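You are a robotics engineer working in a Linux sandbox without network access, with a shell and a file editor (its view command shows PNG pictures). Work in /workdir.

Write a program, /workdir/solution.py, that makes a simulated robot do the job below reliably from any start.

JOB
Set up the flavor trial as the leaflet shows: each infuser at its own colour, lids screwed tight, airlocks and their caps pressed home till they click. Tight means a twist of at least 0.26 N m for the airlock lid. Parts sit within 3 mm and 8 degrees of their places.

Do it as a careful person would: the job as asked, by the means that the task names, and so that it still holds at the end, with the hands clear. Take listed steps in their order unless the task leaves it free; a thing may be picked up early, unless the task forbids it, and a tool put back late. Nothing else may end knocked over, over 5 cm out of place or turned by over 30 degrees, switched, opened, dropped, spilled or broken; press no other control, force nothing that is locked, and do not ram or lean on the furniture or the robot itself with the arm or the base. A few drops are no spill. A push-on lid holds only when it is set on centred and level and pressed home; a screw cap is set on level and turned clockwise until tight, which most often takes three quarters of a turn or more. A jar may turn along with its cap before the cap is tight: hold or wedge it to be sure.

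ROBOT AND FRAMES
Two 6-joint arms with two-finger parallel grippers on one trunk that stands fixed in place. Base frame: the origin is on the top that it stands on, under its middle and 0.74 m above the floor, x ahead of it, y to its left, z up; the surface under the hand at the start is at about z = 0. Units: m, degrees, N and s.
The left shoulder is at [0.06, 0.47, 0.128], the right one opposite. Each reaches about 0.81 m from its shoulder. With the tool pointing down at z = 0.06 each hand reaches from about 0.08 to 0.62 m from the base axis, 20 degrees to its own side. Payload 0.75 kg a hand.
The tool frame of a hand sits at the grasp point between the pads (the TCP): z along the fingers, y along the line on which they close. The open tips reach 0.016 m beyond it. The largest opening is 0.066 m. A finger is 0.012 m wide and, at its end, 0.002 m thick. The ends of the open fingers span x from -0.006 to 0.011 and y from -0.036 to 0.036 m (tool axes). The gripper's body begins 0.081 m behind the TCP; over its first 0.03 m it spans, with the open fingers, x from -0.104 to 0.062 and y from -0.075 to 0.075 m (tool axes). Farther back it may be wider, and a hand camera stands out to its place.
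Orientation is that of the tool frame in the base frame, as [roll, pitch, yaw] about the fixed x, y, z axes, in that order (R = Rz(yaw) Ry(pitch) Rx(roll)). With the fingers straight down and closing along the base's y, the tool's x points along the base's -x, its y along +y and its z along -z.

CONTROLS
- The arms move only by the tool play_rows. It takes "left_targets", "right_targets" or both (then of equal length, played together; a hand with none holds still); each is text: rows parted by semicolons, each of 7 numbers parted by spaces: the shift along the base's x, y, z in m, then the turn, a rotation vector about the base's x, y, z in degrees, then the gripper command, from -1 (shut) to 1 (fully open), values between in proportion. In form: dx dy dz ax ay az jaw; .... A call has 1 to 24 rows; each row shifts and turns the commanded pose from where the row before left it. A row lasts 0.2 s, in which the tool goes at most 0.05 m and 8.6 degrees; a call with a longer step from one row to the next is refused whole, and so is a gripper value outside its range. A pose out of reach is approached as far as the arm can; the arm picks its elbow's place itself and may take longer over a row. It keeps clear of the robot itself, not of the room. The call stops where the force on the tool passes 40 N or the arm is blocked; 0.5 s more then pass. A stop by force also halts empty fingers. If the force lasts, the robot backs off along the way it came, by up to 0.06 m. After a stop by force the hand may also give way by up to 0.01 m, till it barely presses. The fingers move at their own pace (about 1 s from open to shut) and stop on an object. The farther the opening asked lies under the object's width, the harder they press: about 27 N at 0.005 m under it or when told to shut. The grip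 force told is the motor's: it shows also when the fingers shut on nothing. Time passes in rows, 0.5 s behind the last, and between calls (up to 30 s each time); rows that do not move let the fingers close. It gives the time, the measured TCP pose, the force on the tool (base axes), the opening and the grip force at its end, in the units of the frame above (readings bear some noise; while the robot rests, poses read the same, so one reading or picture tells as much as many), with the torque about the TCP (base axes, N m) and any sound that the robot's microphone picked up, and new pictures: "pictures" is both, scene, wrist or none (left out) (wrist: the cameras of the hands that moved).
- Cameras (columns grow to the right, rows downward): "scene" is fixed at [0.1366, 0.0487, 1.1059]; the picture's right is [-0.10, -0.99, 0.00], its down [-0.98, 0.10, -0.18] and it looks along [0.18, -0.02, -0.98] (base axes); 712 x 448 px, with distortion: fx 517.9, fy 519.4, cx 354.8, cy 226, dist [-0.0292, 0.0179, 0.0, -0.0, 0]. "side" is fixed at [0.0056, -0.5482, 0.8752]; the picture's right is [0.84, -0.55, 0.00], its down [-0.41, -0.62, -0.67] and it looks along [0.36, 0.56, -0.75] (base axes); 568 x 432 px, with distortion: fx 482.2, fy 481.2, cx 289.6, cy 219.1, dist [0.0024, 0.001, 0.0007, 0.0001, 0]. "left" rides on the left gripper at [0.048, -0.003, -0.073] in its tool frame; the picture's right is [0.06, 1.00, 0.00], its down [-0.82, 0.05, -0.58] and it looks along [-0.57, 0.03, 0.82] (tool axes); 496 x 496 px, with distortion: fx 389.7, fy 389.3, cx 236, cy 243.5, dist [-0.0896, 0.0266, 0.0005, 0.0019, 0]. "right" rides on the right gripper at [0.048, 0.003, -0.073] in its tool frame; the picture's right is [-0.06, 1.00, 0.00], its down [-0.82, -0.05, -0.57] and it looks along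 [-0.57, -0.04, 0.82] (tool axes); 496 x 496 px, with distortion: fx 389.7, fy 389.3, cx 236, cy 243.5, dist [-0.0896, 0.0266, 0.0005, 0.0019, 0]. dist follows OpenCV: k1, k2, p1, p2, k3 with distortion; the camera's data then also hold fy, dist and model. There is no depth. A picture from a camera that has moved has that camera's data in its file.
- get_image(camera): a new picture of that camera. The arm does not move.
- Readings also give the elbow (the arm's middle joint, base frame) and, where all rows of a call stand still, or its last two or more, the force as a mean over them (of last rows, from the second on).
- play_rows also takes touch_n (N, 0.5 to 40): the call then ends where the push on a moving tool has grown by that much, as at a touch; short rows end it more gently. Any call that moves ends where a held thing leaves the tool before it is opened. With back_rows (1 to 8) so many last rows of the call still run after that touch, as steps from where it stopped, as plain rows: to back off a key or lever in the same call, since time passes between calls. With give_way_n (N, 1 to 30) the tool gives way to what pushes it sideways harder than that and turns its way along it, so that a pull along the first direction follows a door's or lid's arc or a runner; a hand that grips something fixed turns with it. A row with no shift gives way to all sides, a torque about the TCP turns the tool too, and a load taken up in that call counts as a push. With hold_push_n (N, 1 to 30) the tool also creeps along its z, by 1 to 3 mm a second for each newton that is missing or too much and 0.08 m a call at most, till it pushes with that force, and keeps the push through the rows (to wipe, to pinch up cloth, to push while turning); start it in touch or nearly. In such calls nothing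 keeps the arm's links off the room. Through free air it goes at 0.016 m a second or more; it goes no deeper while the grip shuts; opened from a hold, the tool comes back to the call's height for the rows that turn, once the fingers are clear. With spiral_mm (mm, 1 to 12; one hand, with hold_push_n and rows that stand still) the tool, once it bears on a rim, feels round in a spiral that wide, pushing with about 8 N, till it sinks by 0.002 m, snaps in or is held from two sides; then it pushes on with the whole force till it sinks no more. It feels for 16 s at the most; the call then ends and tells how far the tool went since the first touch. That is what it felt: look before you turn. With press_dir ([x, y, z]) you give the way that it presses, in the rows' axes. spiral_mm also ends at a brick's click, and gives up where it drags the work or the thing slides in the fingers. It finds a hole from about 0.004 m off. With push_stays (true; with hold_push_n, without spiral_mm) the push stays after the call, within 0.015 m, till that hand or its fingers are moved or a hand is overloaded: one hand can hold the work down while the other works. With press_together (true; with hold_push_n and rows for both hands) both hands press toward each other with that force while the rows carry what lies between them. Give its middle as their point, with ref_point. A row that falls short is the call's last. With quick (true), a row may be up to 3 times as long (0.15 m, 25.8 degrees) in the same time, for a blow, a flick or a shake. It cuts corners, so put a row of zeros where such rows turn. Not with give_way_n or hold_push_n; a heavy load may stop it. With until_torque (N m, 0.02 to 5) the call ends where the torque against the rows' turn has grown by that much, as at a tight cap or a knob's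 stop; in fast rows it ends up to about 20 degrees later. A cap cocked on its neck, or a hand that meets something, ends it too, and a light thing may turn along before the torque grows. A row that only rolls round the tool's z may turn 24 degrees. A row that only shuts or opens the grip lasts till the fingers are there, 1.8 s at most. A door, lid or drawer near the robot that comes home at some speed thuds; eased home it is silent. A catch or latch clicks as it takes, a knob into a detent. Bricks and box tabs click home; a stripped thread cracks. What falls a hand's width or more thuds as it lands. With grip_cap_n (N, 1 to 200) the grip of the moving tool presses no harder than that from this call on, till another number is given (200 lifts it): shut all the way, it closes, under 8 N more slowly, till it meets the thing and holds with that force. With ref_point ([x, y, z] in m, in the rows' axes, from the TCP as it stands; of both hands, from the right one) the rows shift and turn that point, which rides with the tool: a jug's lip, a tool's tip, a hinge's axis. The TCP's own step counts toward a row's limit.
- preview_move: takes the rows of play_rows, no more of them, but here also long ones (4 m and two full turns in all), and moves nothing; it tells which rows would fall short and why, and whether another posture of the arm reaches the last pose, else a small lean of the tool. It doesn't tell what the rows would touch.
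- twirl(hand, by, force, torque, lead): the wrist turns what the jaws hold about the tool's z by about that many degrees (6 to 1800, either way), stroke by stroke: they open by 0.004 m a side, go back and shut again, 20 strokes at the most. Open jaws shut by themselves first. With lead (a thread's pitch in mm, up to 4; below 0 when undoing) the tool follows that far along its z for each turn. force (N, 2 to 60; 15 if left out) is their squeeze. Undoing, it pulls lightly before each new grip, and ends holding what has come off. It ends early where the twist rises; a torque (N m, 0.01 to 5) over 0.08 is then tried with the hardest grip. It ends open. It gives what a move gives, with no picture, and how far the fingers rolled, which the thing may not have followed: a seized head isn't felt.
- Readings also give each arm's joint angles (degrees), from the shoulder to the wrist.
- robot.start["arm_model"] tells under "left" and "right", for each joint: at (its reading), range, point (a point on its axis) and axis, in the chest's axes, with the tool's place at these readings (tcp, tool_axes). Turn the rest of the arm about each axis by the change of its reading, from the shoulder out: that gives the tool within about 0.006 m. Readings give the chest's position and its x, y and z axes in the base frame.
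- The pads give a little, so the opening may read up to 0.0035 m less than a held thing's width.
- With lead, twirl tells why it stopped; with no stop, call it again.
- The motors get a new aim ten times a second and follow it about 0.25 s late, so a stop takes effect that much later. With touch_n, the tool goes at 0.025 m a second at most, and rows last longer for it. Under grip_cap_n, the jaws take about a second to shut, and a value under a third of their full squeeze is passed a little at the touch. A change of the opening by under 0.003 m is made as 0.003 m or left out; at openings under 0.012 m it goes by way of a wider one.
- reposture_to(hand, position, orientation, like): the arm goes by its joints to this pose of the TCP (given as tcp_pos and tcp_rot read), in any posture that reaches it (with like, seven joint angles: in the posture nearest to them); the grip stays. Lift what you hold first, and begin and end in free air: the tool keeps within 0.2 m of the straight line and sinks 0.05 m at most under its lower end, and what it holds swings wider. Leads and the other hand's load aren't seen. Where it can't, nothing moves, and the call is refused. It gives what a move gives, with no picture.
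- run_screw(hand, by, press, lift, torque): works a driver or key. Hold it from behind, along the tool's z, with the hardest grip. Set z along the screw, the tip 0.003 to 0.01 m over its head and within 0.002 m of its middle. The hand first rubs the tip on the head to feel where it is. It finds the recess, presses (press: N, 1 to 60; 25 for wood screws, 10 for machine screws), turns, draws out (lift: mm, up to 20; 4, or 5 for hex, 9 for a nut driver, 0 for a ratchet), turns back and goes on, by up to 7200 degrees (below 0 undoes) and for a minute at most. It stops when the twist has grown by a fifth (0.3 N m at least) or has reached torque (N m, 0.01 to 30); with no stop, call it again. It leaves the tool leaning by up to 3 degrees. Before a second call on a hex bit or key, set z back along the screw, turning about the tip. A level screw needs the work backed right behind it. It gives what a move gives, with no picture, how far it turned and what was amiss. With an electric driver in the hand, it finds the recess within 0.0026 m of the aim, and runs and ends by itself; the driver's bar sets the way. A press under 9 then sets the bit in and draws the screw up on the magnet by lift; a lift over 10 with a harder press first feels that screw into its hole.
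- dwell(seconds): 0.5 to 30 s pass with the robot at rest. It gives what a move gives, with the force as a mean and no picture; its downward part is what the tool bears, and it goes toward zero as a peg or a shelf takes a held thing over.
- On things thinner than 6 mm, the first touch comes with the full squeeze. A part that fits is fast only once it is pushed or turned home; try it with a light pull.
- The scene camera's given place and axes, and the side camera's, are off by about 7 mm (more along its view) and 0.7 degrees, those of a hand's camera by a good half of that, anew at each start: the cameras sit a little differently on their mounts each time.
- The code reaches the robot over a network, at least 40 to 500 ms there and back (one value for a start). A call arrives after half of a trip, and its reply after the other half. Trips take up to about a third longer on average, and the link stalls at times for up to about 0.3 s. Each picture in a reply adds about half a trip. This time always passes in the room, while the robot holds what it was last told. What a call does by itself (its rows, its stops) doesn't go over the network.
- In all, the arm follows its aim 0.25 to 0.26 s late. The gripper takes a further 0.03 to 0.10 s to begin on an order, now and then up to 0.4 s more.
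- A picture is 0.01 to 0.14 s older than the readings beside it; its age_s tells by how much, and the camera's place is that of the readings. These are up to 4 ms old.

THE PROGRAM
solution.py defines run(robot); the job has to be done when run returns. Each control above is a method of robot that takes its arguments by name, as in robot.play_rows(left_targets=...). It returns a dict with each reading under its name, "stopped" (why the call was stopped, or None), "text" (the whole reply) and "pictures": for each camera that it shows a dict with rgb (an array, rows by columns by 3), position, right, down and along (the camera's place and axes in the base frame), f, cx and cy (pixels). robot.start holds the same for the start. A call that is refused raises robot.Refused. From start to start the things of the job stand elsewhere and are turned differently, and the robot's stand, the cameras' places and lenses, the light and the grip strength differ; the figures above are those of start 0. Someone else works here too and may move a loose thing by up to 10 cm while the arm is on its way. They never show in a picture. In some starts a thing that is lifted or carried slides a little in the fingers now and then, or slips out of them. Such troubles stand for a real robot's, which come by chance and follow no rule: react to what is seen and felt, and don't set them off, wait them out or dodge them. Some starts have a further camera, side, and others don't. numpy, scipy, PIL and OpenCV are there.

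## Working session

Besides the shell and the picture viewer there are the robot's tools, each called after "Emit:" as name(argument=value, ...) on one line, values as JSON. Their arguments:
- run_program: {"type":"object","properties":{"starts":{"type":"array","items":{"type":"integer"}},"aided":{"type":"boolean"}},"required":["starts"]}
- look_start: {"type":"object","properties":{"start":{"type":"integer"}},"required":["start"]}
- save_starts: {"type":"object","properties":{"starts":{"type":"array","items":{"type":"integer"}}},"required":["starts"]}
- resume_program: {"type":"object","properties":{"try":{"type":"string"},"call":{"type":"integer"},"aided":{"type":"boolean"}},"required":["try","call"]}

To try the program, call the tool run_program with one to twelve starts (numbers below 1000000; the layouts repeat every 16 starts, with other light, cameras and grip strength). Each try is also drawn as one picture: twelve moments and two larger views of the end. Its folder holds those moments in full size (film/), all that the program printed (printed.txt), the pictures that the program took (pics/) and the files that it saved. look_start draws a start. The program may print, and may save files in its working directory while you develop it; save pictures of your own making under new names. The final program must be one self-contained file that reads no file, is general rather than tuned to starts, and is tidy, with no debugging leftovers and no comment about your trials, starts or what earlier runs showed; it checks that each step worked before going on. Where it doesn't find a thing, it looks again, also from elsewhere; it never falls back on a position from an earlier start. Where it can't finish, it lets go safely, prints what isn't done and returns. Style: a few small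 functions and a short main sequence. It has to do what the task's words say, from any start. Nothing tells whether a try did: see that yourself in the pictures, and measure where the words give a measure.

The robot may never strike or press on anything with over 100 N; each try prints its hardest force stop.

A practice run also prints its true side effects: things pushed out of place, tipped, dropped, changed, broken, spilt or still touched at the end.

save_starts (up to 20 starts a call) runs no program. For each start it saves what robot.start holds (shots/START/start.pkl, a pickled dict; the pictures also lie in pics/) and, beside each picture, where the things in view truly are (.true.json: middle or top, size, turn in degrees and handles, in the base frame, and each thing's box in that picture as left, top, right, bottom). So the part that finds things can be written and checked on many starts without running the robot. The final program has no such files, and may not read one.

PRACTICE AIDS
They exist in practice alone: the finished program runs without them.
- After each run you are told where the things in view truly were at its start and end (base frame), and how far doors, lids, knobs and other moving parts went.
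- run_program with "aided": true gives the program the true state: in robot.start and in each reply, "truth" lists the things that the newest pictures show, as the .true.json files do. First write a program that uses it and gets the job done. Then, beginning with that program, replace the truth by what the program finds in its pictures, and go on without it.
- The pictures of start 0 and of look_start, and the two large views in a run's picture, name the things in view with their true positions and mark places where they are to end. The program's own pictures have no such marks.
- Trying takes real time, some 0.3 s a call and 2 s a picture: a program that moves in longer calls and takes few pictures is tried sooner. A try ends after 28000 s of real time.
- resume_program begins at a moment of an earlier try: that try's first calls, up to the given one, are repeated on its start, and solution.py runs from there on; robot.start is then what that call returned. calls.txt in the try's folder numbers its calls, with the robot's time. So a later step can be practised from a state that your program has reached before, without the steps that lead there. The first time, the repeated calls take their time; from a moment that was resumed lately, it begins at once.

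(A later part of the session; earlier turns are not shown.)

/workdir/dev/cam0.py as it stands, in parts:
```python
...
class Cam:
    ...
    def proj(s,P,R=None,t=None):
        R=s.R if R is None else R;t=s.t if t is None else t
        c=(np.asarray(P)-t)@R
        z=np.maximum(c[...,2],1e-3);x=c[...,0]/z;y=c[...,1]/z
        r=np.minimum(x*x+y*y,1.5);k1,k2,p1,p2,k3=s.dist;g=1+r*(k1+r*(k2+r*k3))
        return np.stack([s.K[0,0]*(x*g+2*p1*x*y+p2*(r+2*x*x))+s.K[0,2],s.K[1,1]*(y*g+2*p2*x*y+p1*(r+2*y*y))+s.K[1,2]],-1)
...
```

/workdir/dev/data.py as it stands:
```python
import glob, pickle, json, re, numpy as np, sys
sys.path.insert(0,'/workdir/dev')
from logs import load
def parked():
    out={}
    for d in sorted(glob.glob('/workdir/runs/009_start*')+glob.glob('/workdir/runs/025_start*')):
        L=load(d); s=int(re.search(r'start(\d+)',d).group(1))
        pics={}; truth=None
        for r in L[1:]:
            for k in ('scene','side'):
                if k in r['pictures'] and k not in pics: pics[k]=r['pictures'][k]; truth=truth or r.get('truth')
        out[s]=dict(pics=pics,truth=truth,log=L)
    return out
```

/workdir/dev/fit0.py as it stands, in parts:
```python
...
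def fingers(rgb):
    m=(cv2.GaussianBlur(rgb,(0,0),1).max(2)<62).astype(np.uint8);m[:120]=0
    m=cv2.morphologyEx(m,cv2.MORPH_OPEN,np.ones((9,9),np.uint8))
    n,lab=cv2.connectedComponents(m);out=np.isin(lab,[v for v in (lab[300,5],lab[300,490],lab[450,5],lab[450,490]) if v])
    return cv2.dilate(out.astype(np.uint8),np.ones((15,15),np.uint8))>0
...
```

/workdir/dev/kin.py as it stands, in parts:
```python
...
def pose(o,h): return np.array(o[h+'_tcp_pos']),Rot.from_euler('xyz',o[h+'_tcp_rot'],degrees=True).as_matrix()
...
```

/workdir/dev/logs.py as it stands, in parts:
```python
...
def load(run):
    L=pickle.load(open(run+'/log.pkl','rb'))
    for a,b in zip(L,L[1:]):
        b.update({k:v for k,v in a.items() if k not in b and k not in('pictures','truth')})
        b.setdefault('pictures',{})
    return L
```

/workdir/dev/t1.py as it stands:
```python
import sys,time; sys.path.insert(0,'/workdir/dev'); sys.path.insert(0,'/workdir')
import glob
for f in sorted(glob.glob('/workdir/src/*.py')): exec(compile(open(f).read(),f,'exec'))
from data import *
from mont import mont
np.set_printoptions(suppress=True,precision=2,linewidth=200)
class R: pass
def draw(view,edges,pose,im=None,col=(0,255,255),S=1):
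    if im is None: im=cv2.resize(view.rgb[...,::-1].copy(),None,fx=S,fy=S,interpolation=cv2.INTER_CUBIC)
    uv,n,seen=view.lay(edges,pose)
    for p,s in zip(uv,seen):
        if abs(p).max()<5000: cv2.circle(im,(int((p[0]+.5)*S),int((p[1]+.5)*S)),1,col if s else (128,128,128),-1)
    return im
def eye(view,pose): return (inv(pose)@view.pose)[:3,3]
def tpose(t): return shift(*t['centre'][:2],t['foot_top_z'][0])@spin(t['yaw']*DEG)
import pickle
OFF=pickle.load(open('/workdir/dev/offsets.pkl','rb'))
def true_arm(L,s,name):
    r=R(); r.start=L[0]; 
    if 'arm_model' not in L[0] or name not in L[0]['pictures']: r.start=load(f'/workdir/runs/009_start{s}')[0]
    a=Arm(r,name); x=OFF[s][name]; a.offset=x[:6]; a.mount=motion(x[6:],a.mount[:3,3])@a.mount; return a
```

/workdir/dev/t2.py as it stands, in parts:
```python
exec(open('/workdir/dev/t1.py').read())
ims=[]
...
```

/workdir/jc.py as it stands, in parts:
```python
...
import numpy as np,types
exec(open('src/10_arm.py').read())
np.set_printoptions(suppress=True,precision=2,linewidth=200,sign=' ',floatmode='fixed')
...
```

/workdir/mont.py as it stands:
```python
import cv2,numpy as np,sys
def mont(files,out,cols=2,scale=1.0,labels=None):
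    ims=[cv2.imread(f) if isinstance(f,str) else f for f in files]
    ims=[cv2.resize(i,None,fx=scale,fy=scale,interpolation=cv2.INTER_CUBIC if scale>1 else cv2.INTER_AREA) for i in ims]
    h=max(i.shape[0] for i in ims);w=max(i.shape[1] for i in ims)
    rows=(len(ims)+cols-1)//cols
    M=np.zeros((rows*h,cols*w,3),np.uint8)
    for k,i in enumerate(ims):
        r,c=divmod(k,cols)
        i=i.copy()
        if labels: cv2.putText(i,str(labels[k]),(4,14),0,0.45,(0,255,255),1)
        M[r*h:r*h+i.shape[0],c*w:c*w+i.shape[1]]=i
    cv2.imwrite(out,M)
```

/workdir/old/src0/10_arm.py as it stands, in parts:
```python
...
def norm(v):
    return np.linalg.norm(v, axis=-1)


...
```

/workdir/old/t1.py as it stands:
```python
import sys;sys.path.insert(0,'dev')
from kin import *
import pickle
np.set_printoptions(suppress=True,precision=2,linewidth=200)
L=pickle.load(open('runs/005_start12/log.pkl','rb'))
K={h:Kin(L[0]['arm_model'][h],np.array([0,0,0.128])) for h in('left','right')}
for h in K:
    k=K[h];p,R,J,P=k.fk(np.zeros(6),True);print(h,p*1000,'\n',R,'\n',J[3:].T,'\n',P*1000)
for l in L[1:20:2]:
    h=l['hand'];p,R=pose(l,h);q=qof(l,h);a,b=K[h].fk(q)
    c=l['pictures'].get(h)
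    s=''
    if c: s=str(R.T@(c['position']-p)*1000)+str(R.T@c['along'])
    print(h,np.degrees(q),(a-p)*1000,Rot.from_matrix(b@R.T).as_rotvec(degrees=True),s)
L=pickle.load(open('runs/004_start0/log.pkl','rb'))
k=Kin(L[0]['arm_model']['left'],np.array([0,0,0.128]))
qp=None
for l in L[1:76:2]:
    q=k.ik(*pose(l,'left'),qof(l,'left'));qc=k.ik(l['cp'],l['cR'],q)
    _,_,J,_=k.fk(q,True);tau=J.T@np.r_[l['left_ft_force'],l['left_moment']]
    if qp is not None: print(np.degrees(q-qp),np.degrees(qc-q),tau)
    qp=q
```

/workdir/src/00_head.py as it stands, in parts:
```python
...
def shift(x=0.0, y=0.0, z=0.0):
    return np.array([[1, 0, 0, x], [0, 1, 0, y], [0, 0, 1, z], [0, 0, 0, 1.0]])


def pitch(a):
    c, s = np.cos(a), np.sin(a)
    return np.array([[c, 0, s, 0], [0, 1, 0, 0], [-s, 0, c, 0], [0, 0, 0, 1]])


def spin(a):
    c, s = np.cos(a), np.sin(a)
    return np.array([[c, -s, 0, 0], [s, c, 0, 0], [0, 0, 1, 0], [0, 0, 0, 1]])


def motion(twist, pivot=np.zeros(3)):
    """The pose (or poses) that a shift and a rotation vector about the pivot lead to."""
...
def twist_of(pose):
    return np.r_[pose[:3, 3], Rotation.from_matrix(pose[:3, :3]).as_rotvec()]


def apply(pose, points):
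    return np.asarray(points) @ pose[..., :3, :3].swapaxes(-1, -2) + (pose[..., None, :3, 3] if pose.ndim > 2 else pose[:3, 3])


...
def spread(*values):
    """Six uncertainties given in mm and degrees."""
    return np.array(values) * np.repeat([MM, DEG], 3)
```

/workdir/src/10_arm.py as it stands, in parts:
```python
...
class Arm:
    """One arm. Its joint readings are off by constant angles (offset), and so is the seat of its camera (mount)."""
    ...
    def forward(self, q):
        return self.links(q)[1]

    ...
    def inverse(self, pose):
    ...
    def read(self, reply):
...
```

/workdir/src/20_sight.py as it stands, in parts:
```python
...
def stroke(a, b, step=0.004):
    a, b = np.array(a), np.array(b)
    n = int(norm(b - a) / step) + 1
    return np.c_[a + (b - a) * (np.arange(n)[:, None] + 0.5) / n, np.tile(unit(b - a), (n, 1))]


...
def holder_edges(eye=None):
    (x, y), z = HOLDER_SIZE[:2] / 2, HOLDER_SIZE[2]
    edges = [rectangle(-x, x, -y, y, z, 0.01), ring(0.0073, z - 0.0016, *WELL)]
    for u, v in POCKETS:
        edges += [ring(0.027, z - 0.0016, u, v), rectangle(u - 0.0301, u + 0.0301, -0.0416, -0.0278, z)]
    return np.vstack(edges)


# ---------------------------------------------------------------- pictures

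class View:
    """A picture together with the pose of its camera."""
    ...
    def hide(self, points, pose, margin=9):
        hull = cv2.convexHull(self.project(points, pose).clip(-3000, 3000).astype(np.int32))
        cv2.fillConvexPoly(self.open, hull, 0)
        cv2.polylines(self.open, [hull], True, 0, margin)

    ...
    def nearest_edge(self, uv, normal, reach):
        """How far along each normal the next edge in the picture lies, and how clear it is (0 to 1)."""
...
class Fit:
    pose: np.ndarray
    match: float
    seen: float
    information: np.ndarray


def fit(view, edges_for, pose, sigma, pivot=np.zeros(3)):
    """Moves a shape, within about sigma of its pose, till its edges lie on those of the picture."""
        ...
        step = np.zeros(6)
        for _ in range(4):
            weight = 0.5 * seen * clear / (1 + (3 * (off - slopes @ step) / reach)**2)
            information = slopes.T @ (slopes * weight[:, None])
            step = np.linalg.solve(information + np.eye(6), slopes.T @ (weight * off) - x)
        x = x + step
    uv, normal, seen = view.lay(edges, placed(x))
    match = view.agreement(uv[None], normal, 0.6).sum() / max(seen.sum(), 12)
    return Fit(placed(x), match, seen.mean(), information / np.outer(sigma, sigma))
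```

View /workdir/v/a.png

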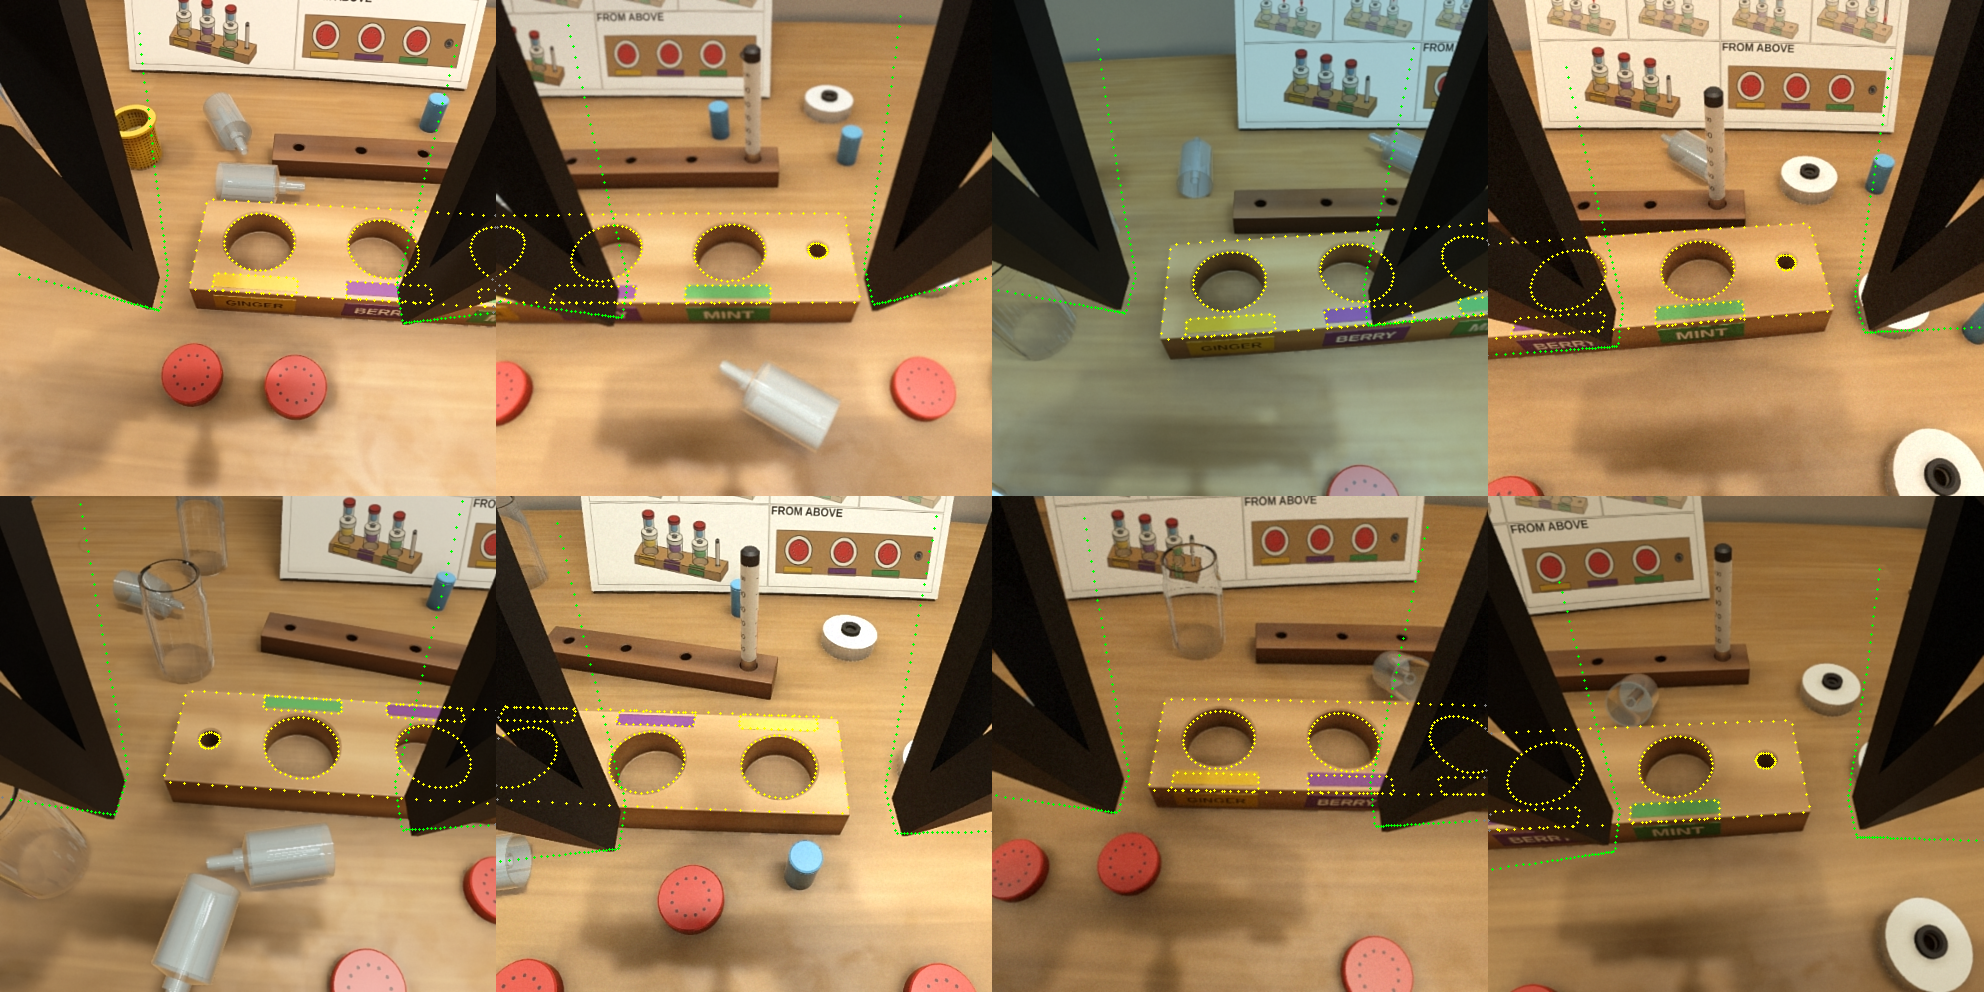

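```bash
cd /workdir; cat > dev/t3.py <<'EOF'
exec(open('/workdir/dev/t1.py').read())
out=[];ims=[]
for s in (16,17,18,19,20,21,23,24):
    L=load(f'runs/009_start{s}')
    for name in('left','right'):
        a=true_arm(L,s,name)
        P=[x['pictures'][name] for x in L[1:] if name in x['pictures']]
        g=np.max([cv2.GaussianBlur(p['rgb'],(0,0),.7).astype(np.float32).sum(2)/3 for p in P],0)
        m=(g<95).astype(np.uint8); m=cv2.morphologyEx(m,cv2.MORPH_OPEN,np.ones((3,3)))
        c=Cam(P[0]); c.R=a.mount[:3,:3]; c.t=a.mount[:3,3]
        im=cv2.cvtColor(g.astype(np.uint8),cv2.COLOR_GRAY2BGR)
        for cn in cv2.findContours(m,cv2.RETR_EXTERNAL,cv2.CHAIN_APPROX_NONE)[0]:
            if len(cn)<300: continue
            p=cv2.approxPolyDP(cn,2,True)[:,0]; cv2.polylines(im,[p],True,(0,255,0))
            sg=np.sign(p[:,0].mean()-240); r=c.ray(p); X=c.t+r*((sg*0.033-c.t[1])/r[:,1])[:,None]
            if s<18: print(s,name,sg,[(tuple(u),tuple((x[[0,2]]*1000).round(1))) for u,x in zip(p.tolist(),X) if 1<u[0]<494 or 1<u[1]<494].__repr__().replace('np.float64',''))
        ims.append(im[::-1,::-1].copy())
mont(ims[:8],'v/a.png',cols=4)
EOF
sed -i 's/^from data import \*/from data import *\nfrom cam0 import Cam/' dev/t1.py; python3 dev/t3.py
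```

```text
16 left 1.0 [((345, 187), ((9.4), (10.1))), ((337, 221), ((-0.6), (10.0))), ((411, 495), ((-10.0), (-53.6))), ((495, 413), ((15.4), (-55.4))), ((434, 320), ((13.9), (-40.1))), ((436, 319), ((14.4), (-40.4))), ((483, 368), ((17.4), (-51.0))), ((495, 370), ((18.8), (-52.4))), ((495, 250), ((28.9), (-44.0)))]
16 left -1.0 [((92, 172), ((6.3), (17.5))), ((0, 197), ((21.1), (-24.3))), ((0, 447), ((-14.4), (-46.4))), ((97, 206), ((-4.1), (17.4)))]
16 right -1.0 [((118, 185), ((7.1), (19.1))), ((0, 231), ((24.4), (-30.6))), ((0, 337), ((13.2), (-39.7))), ((25, 313), ((11.5), (-33.3))), ((29, 313), ((10.7), (-32.6))), ((0, 355), ((11.4), (-41.3))), ((49, 494), ((-14.8), (-48.0))), ((86, 353), ((-9.9), (-23.0))), ((127, 218), ((-3.6), (19.9)))]
16 right 1.0 [((380, 170), ((11.1), (11.1))), ((374, 206), ((1.2), (11.4))), ((490, 495), ((-9.7), (-51.7))), ((495, 302), ((14.0), (-37.8))), ((482, 287), ((13.8), (-34.5))), ((483, 285), ((14.2), (-34.5))), ((495, 293), ((15.1), (-37.2))), ((495, 200), ((25.6), (-31.1)))]
17 left 1.0 [((367, 186), ((7.1), (13.5))), ((359, 221), ((-3.2), (12.5))), ((397, 337), ((-9.2), (-24.1))), ((443, 493), ((-14.9), (-52.6))), ((495, 364), ((10.4), (-46.6))), ((451, 303), ((9.6), (-33.7))), ((462, 309), ((10.9), (-36.4))), ((495, 338), ((13.1), (-44.3))), ((495, 235), ((24.0), (-35.5)))]
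17 left -1.0 [((114, 172), ((7.6), (12.8))), ((0, 205), ((25.4), (-36.4))), ((15, 495), ((-11.9), (-55.6))), ((80, 306), ((-6.6), (-21.4))), ((119, 205), ((-2.5), (13.7)))]
17 right -1.0 [((113, 166), ((7.3), (12.9))), ((0, 204), ((22.2), (-33.9))), ((0, 298), ((12.1), (-42.1))), ((36, 268), ((9.5), (-32.2))), ((38, 269), ((9.0), (-31.9))), ((0, 321), ((9.7), (-44.1))), ((32, 495), ((-15.1), (-56.2))), ((80, 329), ((-9.6), (-27.6))), ((121, 202), ((-2.9), (12.2)))]
17 right 1.0 [((373, 151), ((7.9), (11.9))), ((368, 187), ((-2.2), (12.0))), ((436, 351), ((-9.8), (-36.0))), ((492, 495), ((-13.7), (-58.1))), ((495, 287), ((11.0), (-42.8))), ((464, 253), ((10.3), (-34.4))), ((467, 252), ((10.9), (-35.0))), ((495, 271), ((12.8), (-41.7))), ((495, 178), ((23.1), (-35.7)))]
```

View /workdir/v/a.png

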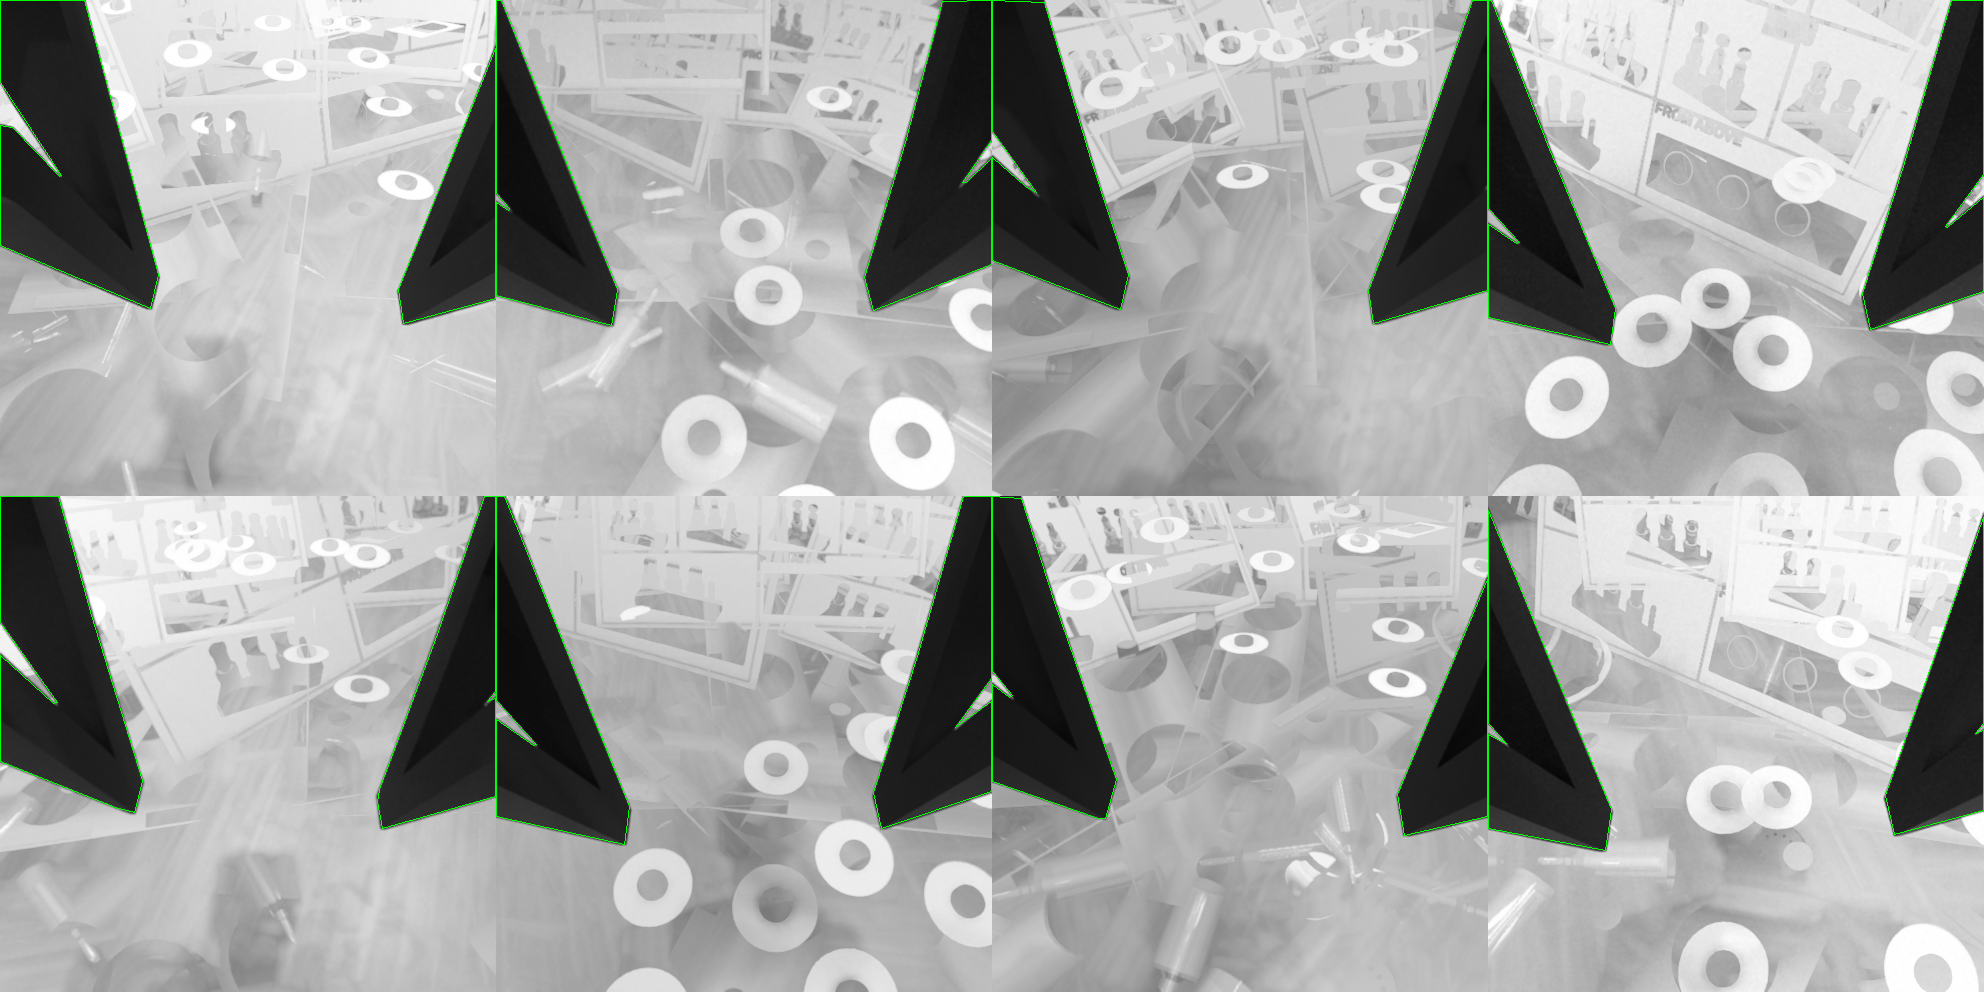

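```bash
cd /workdir; cat > dev/t3.py <<'EOF'
exec(open('/workdir/dev/t1.py').read())
def fe(p,step=.002):
    xa,xb,za,xc,yd,w=p; E=[]
    for sg in(-1,1):
        E+=[stroke((xa,sg*w,za),(xc,sg*w,-0.035),step),stroke((xa,sg*w,za),(xb,sg*w,za),.0008),stroke((xb,sg*w,za),(0.017,sg*yd,-0.01),step/2)]
    return np.vstack(E)
V=[]
for s in (16,17,18,19,20,21,23,24):
    L=load(f'runs/009_start{s}')
    for name in('left','right'):
        a=true_arm(L,s,name)
        P=[x['pictures'][name] for x in L[1:] if name in x['pictures']]
        V.append((s,name,View(dict(P[0],rgb=np.median([p['rgb'] for p in P],0).astype(np.uint8)),a.mount)))
p=np.array([-.0025,.0075,.0135,-.012,.036,.033]); X=np.zeros((16,6))
for it in range(5):
    obs=[]
    for k,(s,n,v) in enumerate(V):
        f=fit(v,lambda e:fe(p),np.eye(4),spread(2.5,2.5,2.5,.3,.3,.3),v.pose[:3,3]); X[k]=twist_of(f.pose)
        E=fe(p);uv,nr,seen=v.lay(E,f.pose);o,c=v.nearest_edge(uv,nr,8);obs.append((uv+nr*o[:,None],nr,seen*c))
        if it==4: print(s,n,(X[k,:3]*1000),X[k,3:]/DEG,round(f.match,2),np.sqrt(np.average(o**2,weights=seen*c)).round(2))
    N=[len(stroke(*a)) for a in ()]
    def res(x):
        o=[];q=np.r_[x[:5],.033]
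        for k,(s,n,v) in enumerate(V):
            t=x[5+6*k:11+6*k];M=inv(v.pose)@motion(t);c=Cam(v.picture);xa,xb,za,xc,yd,w=q
            E=fe(p);i=0;Pp=[]
            for sg in(-1,1):
                for (a,b),(a0,b0),st in zip([((xa,sg*w,za),(xc,sg*w,-.035)),((xa,sg*w,za),(xb,sg*w,za)),((xb,sg*w,za),(.017,sg*yd,-.01))],[((p[0],sg*w,p[2]),(p[3],sg*w,-.035)),((p[0],sg*w,p[2]),(p[1],sg*w,p[2])),((p[1],sg*w,p[2]),(.017,sg*p[4],-.01))],(.002,.0008,.001)):
                    m=len(stroke(a0,b0,st));Pp.append(np.array(a)+(np.array(b)-a)*((np.arange(m)+.5)/m)[:,None])
            uv=c.proj(apply(M,np.vstack(Pp)),np.eye(3),np.zeros(3))
            o+=[((uv-obs[k][0])*obs[k][1]).sum(1)*obs[k][2],t[:3]/.0015,t[3:]/(.2*DEG)]
        return np.concatenate(o)
    r=least_squares(res,np.r_[p[:5],X.ravel()],x_scale=.001,loss='soft_l1',max_nfev=8); p[:5]=r.x[:5]; print(p*1000)
EOF
python3 dev/t3.py
```

```text
[ -1.41   8.47  14.3  -10.38  30.34  33.  ]
[-1.17  9.02 14.8  -9.75 33.78 33.  ]
[-0.28  9.99 15.04 -8.89 37.38 33.  ]
[ 0.2  10.49 15.   -8.42 38.72 33.  ]
16 left [-2.4   1.29  0.03] [ 0.13 -0.29  0.42] 0.79 0.38
16 right [-1.23  1.38  1.11] [-0.11 -0.18 -0.26] 0.85 0.24
17 left [-2.77 -0.23 -1.16] [-0.44 -0.28  0.12] 0.82 0.32
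17 right [-2.75  0.28 -1.9 ] [ 0.09  0.03 -0.02] 0.82 0.27
18 left [-2.22 -1.76 -1.32] [-0.4  -0.29  0.41] 0.84 0.35
18 right [-2.42  0.54  0.55] [ 0.14  0.03 -0.08] 0.83 0.29
19 left [-1.89 -1.03  0.63] [-0.02  0.27  0.12] 0.8 0.42
19 right [-2.6   0.14  0.2 ] [0.27 0.46 0.21] 0.79 0.41
20 left [-2.83  0.65 -2.82] [-0.    0.17 -0.25] 0.82 0.26
20 right [-1.5   1.68  1.69] [-0.02 -0.07 -0.23] 0.83 0.24
21 left [-3.69  1.58 -2.73] [ 0.05  0.47 -0.12] 0.86 0.29
21 right [-3.4  -1.53 -1.51] [-0.37 -0.04 -0.09] 0.83 0.25
23 left [-1.84 -0.74 -0.42] [-0.45  0.02  0.65] 0.84 0.23
23 right [-4.31  0.22 -2.09] [-0.16 -0.02 -0.16] 0.83 0.31
24 left [-2.25 -1.59 -0.07] [-0.11  0.05  0.39] 0.82 0.24
24 right [-3.02  0.36 -2.38] [ 0.56  0.14 -0.07] 0.8 0.36
[ 0.29 10.6  14.94 -8.31 38.92 33.  ]
```

```bash
cd /workdir; python3 - <<'EOF'
import re
s=open('src/20_sight.py').read()
s=s.replace('''# ---------------------------------------------------------------- pictures
''','''def finger_edges(eye=None):
    """The outline that the open fingers show to the hand's camera, in the tool frame."""
    corners = np.array([[-0.0109, 0.033, -0.0355], [-0.0023, 0.033, 0.0145], [0.008, 0.033, 0.0145], [0.0144, 0.0389, -0.0105]])
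    return np.vstack([stroke(a * side, b * side, 0.0015) for side in ([1, 1, 1], [1, -1, 1]) for a, b in zip(corners, corners[1:])])


# ---------------------------------------------------------------- pictures
''')
open('src/20_sight.py','w').write(s)
s=open('src/10_arm.py').read()
s=s.rstrip()+'''

    def view(self, picture):
        """A picture of the hand's camera, placed, with the fingers marked as hiding what lies behind them."""
        view, y = View(picture, self.pose @ self.mount), self.width / 2
        for side in (1, -1):
            view.hide([(-0.003, side * y, 0.015), (0.009, side * y, 0.015), (-0.014, side * y, -0.05),
                       (0.022, side * (y + 0.014), -0.04), (0.0, side * (y + 0.06), -0.04)], self.pose)
        return view


'''
open('src/10_arm.py','w').write(s)
EOF
cat > src/35_calib.py <<'EOF'
# ---------------------------------------------------------------- calibration

OFFSET_SPREAD, MOUNT_SPREAD = DEG * np.array([1.2, 0.7, 0.6, 3.0, 1.3, 2.2]), spread(4.5, 4.5, 4.5, 0.35, 0.35, 0.35)


@dataclass
class Sighting:
    """Where the camera of an arm was seen to be: against the holder at joint readings q, or (q None) against the fingers."""
    arm: Arm
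    q: np.ndarray
    camera: np.ndarray
    weight: np.ndarray


def sighting(arm, q, view, found, doubt):
    camera = inv(found.pose) @ view.pose
    steps = np.array([twist_of(found.pivot @ camera @ motion(e) @ inv(found.pivot @ camera)) for e in 1e-5 * np.eye(6)]).T / 1e-5
    covariance = inv(steps.T @ found.information @ steps + np.eye(6)) + np.diag(doubt**2)
    return Sighting(arm, q, camera, np.linalg.cholesky(inv(covariance)).T)


def solve_calibration(arms, mounts, holder, sightings):
    """Sets the offsets and mounts of the arms that explain the sightings best, and gives the holder's pose."""
    def unpack(x):
        for arm, mount, (offset, seat) in zip(arms, mounts, x[3:].reshape(2, 2, 6)):
            arm.offset, arm.mount = offset * OFFSET_SPREAD, mount @ motion(seat * MOUNT_SPREAD)
        return holder @ shift(0.015 * x[0], 0.015 * x[1]) @ spin(2 * DEG * x[2])

    def misfit(x):
        to_holder, rows = inv(unpack(x)), [x]
        for s in sightings:
            camera = s.arm.mount if s.q is None else to_holder @ s.arm.forward(s.q + s.arm.offset) @ s.arm.mount
            error = s.weight @ twist_of(inv(s.camera) @ camera)
            rows.append(error / (1 + error @ error / 25)**0.3)
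        return np.concatenate(rows)

    return unpack(least_squares(misfit, np.zeros(27), max_nfev=20).x)


EOF
sed -i 's/    information: np.ndarray/    information: np.ndarray\n    pivot: np.ndarray/; s|information / np.outer(sigma, sigma))|information / np.outer(sigma, sigma), shift(*-pivot))|' src/20_sight.py
cat > dev/t4.py <<'EOF'
exec(open('/workdir/dev/t1.py').read())
rng=np.random.default_rng(1); ims=[]
for s in (16,17,18,19,20,21,23,24):
    L=load(f'runs/009_start{s}'); r=R(); r.start=L[0]; arms=[Arm(r,'left'),Arm(r,'right')]; mounts=[a.mount for a in arms]
    H=tpose(L[0]['truth'][0]); H0=H@shift(*rng.normal(size=2)*.008)@spin(rng.normal()*DEG); Hc=H0; S=[]; t0=time.time()
    for a in arms:
        ta=true_arm(L,s,a.name); log=[]
        for k,rep in enumerate([x for x in L[1:] if a.name in x['pictures']]):
            a.read(rep); ta.read(rep); pic=rep['pictures'][a.name]
            if k==0:
                v=View(pic,a.mount); f=fit(v,finger_edges,np.eye(4),MOUNT_SPREAD,a.mount[:3,3]); S.append(sighting(a,None,v,f,spread(.3,.3,.5,.2,.2,.2))); solve_calibration(arms,mounts,H0,S); a.read(rep); log.append('F%.2f'%f.match)
            v=a.view(pic)
            f=fit(v,holder_edges,Hc,spread(7,7,5,2.5,2.5,2.5) if k<2 else spread(5,5,4,1.2,1.2,1.2),(inv(Hc)@a.pose@shift(z=-.15))[:3,3])
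            e=twist_of(inv(H)@(ta.pose@ta.mount)@inv(v.pose)@f.pose)
            log.append('%.2f/%.2f:%.0f,%.1f'%(f.match,f.seen,norm(e[:3])*1000,norm(e[3:])/DEG))
            if norm(e[:3])>.004 or (s==16 and k==0): ims.append(draw(v,holder_edges(),f.pose)[::-1,::-1].copy())
            if f.match>0.35: S.append(sighting(a,a.q-a.offset,v,f,spread(.7,.7,.7,.12,.12,.12))); Hc=solve_calibration(arms,mounts,H0,S)
        print(s,a.name,' '.join(log))
    print('   holder err',twist_of(inv(H)@Hc)[[0,1,5]]/[MM,MM,DEG],'t',round(time.time()-t0))
    for a in arms:
        ta=true_arm(L,s,a.name); E=[]
        for p in [(.3,0,.1),(.3,-.2*a.sign,.03),(.1,-.2*a.sign,.03),(.5,-.4*a.sign,.03)]:
            T=shift(*p)@spin(np.pi)@pitch(np.pi); q=a.inverse(T)-a.offset; E.append((ta.forward(q+ta.offset)[:3,3]-p)*1000)
        print('    ',(a.offset-ta.offset)/DEG,(a.mount-ta.mount)[:3,3]*1000,np.array(E).round(1).tolist())
mont(ims[:12],'v/a.png',cols=4)
EOF
python3 dev/t4.py
```

```text
16 left F0.77 0.72/0.87:3,0.5 0.71/1.00:1,0.4 0.75/0.49:0,0.2 0.74/0.88:1,0.1 0.70/0.74:1,0.3 0.73/0.64:1,0.2 0.83/0.04:2,0.1 0.70/0.82:3,0.1
16 right F0.84 0.76/0.86:1,0.2 0.71/1.00:1,0.2 0.70/0.52:0,0.2 0.73/0.84:2,0.2 0.73/0.72:2,0.2 0.75/0.61:1,0.2 0.66/0.03:3,0.2 0.73/0.80:2,0.3
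   holder err [-0.95  0.32  0.53] t 7
     [-0.03 -0.07  0.15 -0.07 -0.02  0.33] [-0.02 -1.69 -0.48] [[-0.2, -0.7, 0.2], [0.3, -0.9, 0.2], [-0.2, -0.9, 0.3], [0.6, -0.5, 0.2]]
     [ 0.08  0.18  0.06 -0.13 -0.25 -0.51] [-1.12 -1.18 -1.36] [[0.0, -0.6, 2.0], [0.0, -0.2, 1.4], [0.0, -0.1, 1.1], [-0.2, -0.3, 1.7]]
17 left F0.82 0.77/0.51:1,0.2 0.74/1.00:1,0.2 0.80/0.50:1,0.1 0.78/0.79:1,0.1 0.73/0.89:2,0.4 0.80/0.71:1,0.2 0.22/0.01:8,0.9 0.75/0.90:2,0.4
17 right F0.81 0.76/0.64:1,0.5 0.72/1.00:1,0.5 0.75/0.43:1,0.4 0.74/0.80:2,0.2 0.71/0.85:2,0.4 0.77/0.53:1,0.1 0.60/0.03:5,0.5 0.74/0.89:2,0.3
   holder err [-0.04 -1.38 -0.01] t 7
     [ 0.09 -0.06 -0.17  0.07  0.26 -0.07] [0.14 0.33 0.55] [[1.1, 0.3, -1.5], [0.4, 0.8, -1.1], [0.6, 0.5, -1.0], [-0.1, 1.0, -1.3]]
     [ 0.33  0.02 -0.44  0.01  0.67  0.24] [ 0.34 -0.36  1.74] [[3.0, -0.9, -2.1], [1.2, -1.8, -1.7], [1.5, -0.9, -1.6], [0.2, -2.6, -1.9]]
18 left F0.85 0.72/0.70:3,0.3 0.74/1.00:3,0.3 0.78/0.52:1,0.4 0.75/0.78:2,0.2 0.75/0.81:1,0.4 0.78/0.71:1,0.2 0.45/0.02:5,0.6 0.69/0.84:1,0.5
18 right F0.84 0.78/0.74:2,0.7 0.74/1.00:1,0.4 0.76/0.47:1,0.2 0.74/0.83:1,0.2 0.73/0.75:1,0.2 0.76/0.57:1,0.1 0.83/0.05:1,0.3 0.75/0.88:1,0.2
   holder err [-0.45  1.61 -0.06] t 7
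     [-0.33 -0.04 -0.36  0.25  0.29 -0.68] [-0.63  1.81  0.68] [[-2.1, -0.6, -2.2], [-2.0, 0.2, -1.7], [-1.1, 1.4, -1.6], [-1.5, -1.6, -1.9]]
     [-0.12  0.15 -0.06 -0.05 -0.22 -0.07] [-0.06 -0.45 -0.85] [[-1.5, -0.2, 1.1], [-1.2, -0.1, 0.7], [-0.8, -0.8, 0.5], [-1.0, 0.9, 0.9]]
19 left F0.80 0.75/0.90:1,0.3 0.74/1.00:2,0.7 0.76/0.53:1,0.2 0.74/0.84:1,0.3 0.72/0.67:2,0.3 0.75/0.66:1,0.1 0.51/0.02:3,0.3 0.75/0.86:0,0.2
19 right F0.80 0.74/0.98:3,0.2 0.71/1.00:1,0.3 0.74/0.56:1,0.1 0.70/0.78:1,0.3 0.72/0.71:1,0.4 0.73/0.62:1,0.2 0.44/0.11:20,1.8 0.73/0.85:3,0.4
   holder err [-2.5   1.91 -0.64] t 7
     [ 0.24  0.11  0.04 -0.01 -0.34 -0.35] [-0.29  0.92 -1.32] [[1.5, 1.8, 1.2], [0.6, 1.5, 0.9], [1.0, 0.8, 0.7], [-0.4, 1.9, 1.1]]
     [ 0.14 -0.05  0.07  0.02  0.29  0.91] [ 0.78 -0.49 -0.59] [[1.8, 0.5, -0.1], [1.6, 0.4, 0.0], [0.9, 1.3, 0.1], [1.5, -0.9, -0.0]]
20 left F0.82 0.76/1.00:2,0.4 0.74/1.00:0,0.1 0.79/0.55:1,0.2 0.75/0.79:2,0.3 0.67/0.70:1,0.4 0.79/0.79:1,0.2 0.45/0.02:4,0.2 0.75/0.84:4,0.4
20 right F0.84 0.76/0.79:2,0.3 0.73/1.00:2,0.7 0.72/0.51:1,0.3 0.72/0.81:1,0.3 0.71/0.77:2,0.5 0.75/0.55:1,0.1 0.80/0.07:6,0.6 0.73/0.81:3,0.2
   holder err [-3.1   0.59  0.89] t 7
     [-0.19 -0.32  0.09  0.03  0.32  0.81] [ 0.93 -0.38  2.46] [[-0.9, -1.9, -2.4], [-0.0, -1.6, -1.6], [-0.6, -1.3, -1.1], [0.9, -1.6, -2.0]]
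     [ 0.16  0.33 -0.11 -0.21 -0.54 -0.71] [-1.29 -1.41 -2.4 ] [[-0.4, -2.2, 2.5], [-1.1, -1.8, 1.6], [-0.1, -2.1, 1.2], [-1.8, -0.9, 2.1]]
21 left F0.86 0.78/0.69:5,0.4 0.74/1.00:1,0.3 0.79/0.45:2,0.7 0.77/0.80:2,0.3 0.74/0.91:3,0.1 0.80/0.57:2,0.6 0.54/0.06:23,1.6 0.73/0.97:5,0.7
21 right F0.84 0.77/1.00:2,0.1 0.76/1.00:2,0.2 0.79/0.47:1,0.2 0.77/0.85:1,0.1 0.72/0.75:2,0.2 0.79/0.71:2,0.2 0.36/0.02:3,0.1 0.77/0.87:3,0.2
   holder err [ -1.41 -10.83   0.5 ] t 7
     [ 0.96 -0.91  0.48  0.28  0.78  1.42] [ 1.95 -1.88  2.65] [[10.6, 0.8, -5.9], [8.0, 1.4, -3.7], [6.0, -3.6, -2.5], [5.2, 7.6, -4.9]]
     [ 1.08 -0.47  0.42  0.02  0.16  0.5 ] [1.05 2.05 1.06] [[9.8, -2.9, -2.1], [6.8, -2.8, -1.2], [5.6, 1.8, -0.6], [3.5, -8.1, -1.7]]
23 left F0.83 0.74/0.93:2,0.3 0.71/1.00:1,0.3 0.76/0.56:2,0.3 0.72/0.78:2,0.4 0.69/0.76:1,0.3 0.75/0.69:1,0.2 0.82/0.05:3,0.2 0.73/0.80:1,0.4
23 right F0.84 0.77/0.67:2,0.6 0.74/1.00:1,0.3 0.74/0.42:1,0.4 0.73/0.86:1,0.2 0.71/0.84:2,0.2 0.76/0.53:1,0.1 0.61/0.03:7,0.4 0.75/0.92:4,0.1
   holder err [ 4.96 -2.14 -0.42] t 6
     [ 0.54  0.35 -0.4  -0.13 -0.11 -0.4 ] [-0.57  0.73  0.06] [[3.2, 3.7, 1.1], [0.6, 3.8, 0.5], [1.8, 2.9, 0.1], [-1.6, 4.1, 0.8]]
     [ 0.02 -0.62  0.45  0.09  0.34  0.29] [2.11 0.25 1.91] [[1.7, 2.1, -3.4], [2.3, 2.0, -2.1], [0.8, 3.2, -1.2], [2.8, -0.0, -2.8]]
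24 left F0.80 0.73/0.82:2,0.4 0.72/1.00:2,0.3 0.77/0.56:2,0.2 0.73/0.76:1,0.4 0.73/0.83:1,0.6 0.76/0.69:0,0.1 0.42/0.02:6,0.5 0.71/0.86:2,0.2
24 right F0.81 0.77/0.70:1,0.8 0.74/1.00:1,0.5 0.72/0.42:1,0.6 0.74/0.81:2,0.4 0.72/0.83:2,0.2 0.77/0.55:1,0.1 0.56/0.02:4,0.4 0.75/0.93:3,0.1
   holder err [ 2.03  0.39 -0.51] t 7
     [ 0.06  0.31 -0.56  0.    0.26 -0.81] [-0.12  1.28 -0.47] [[-0.0, 1.3, -0.0], [-1.2, 1.9, -0.4], [-0.1, 2.5, -0.7], [-1.8, 0.8, -0.1]]
     [ 0.03 -0.15 -0.29  0.02  0.57  0.48] [ 0.61 -0.55  2.06] [[0.7, 0.5, -2.8], [0.1, -0.3, -2.1], [0.2, -0.3, -1.8], [0.1, -0.3, -2.4]]
```

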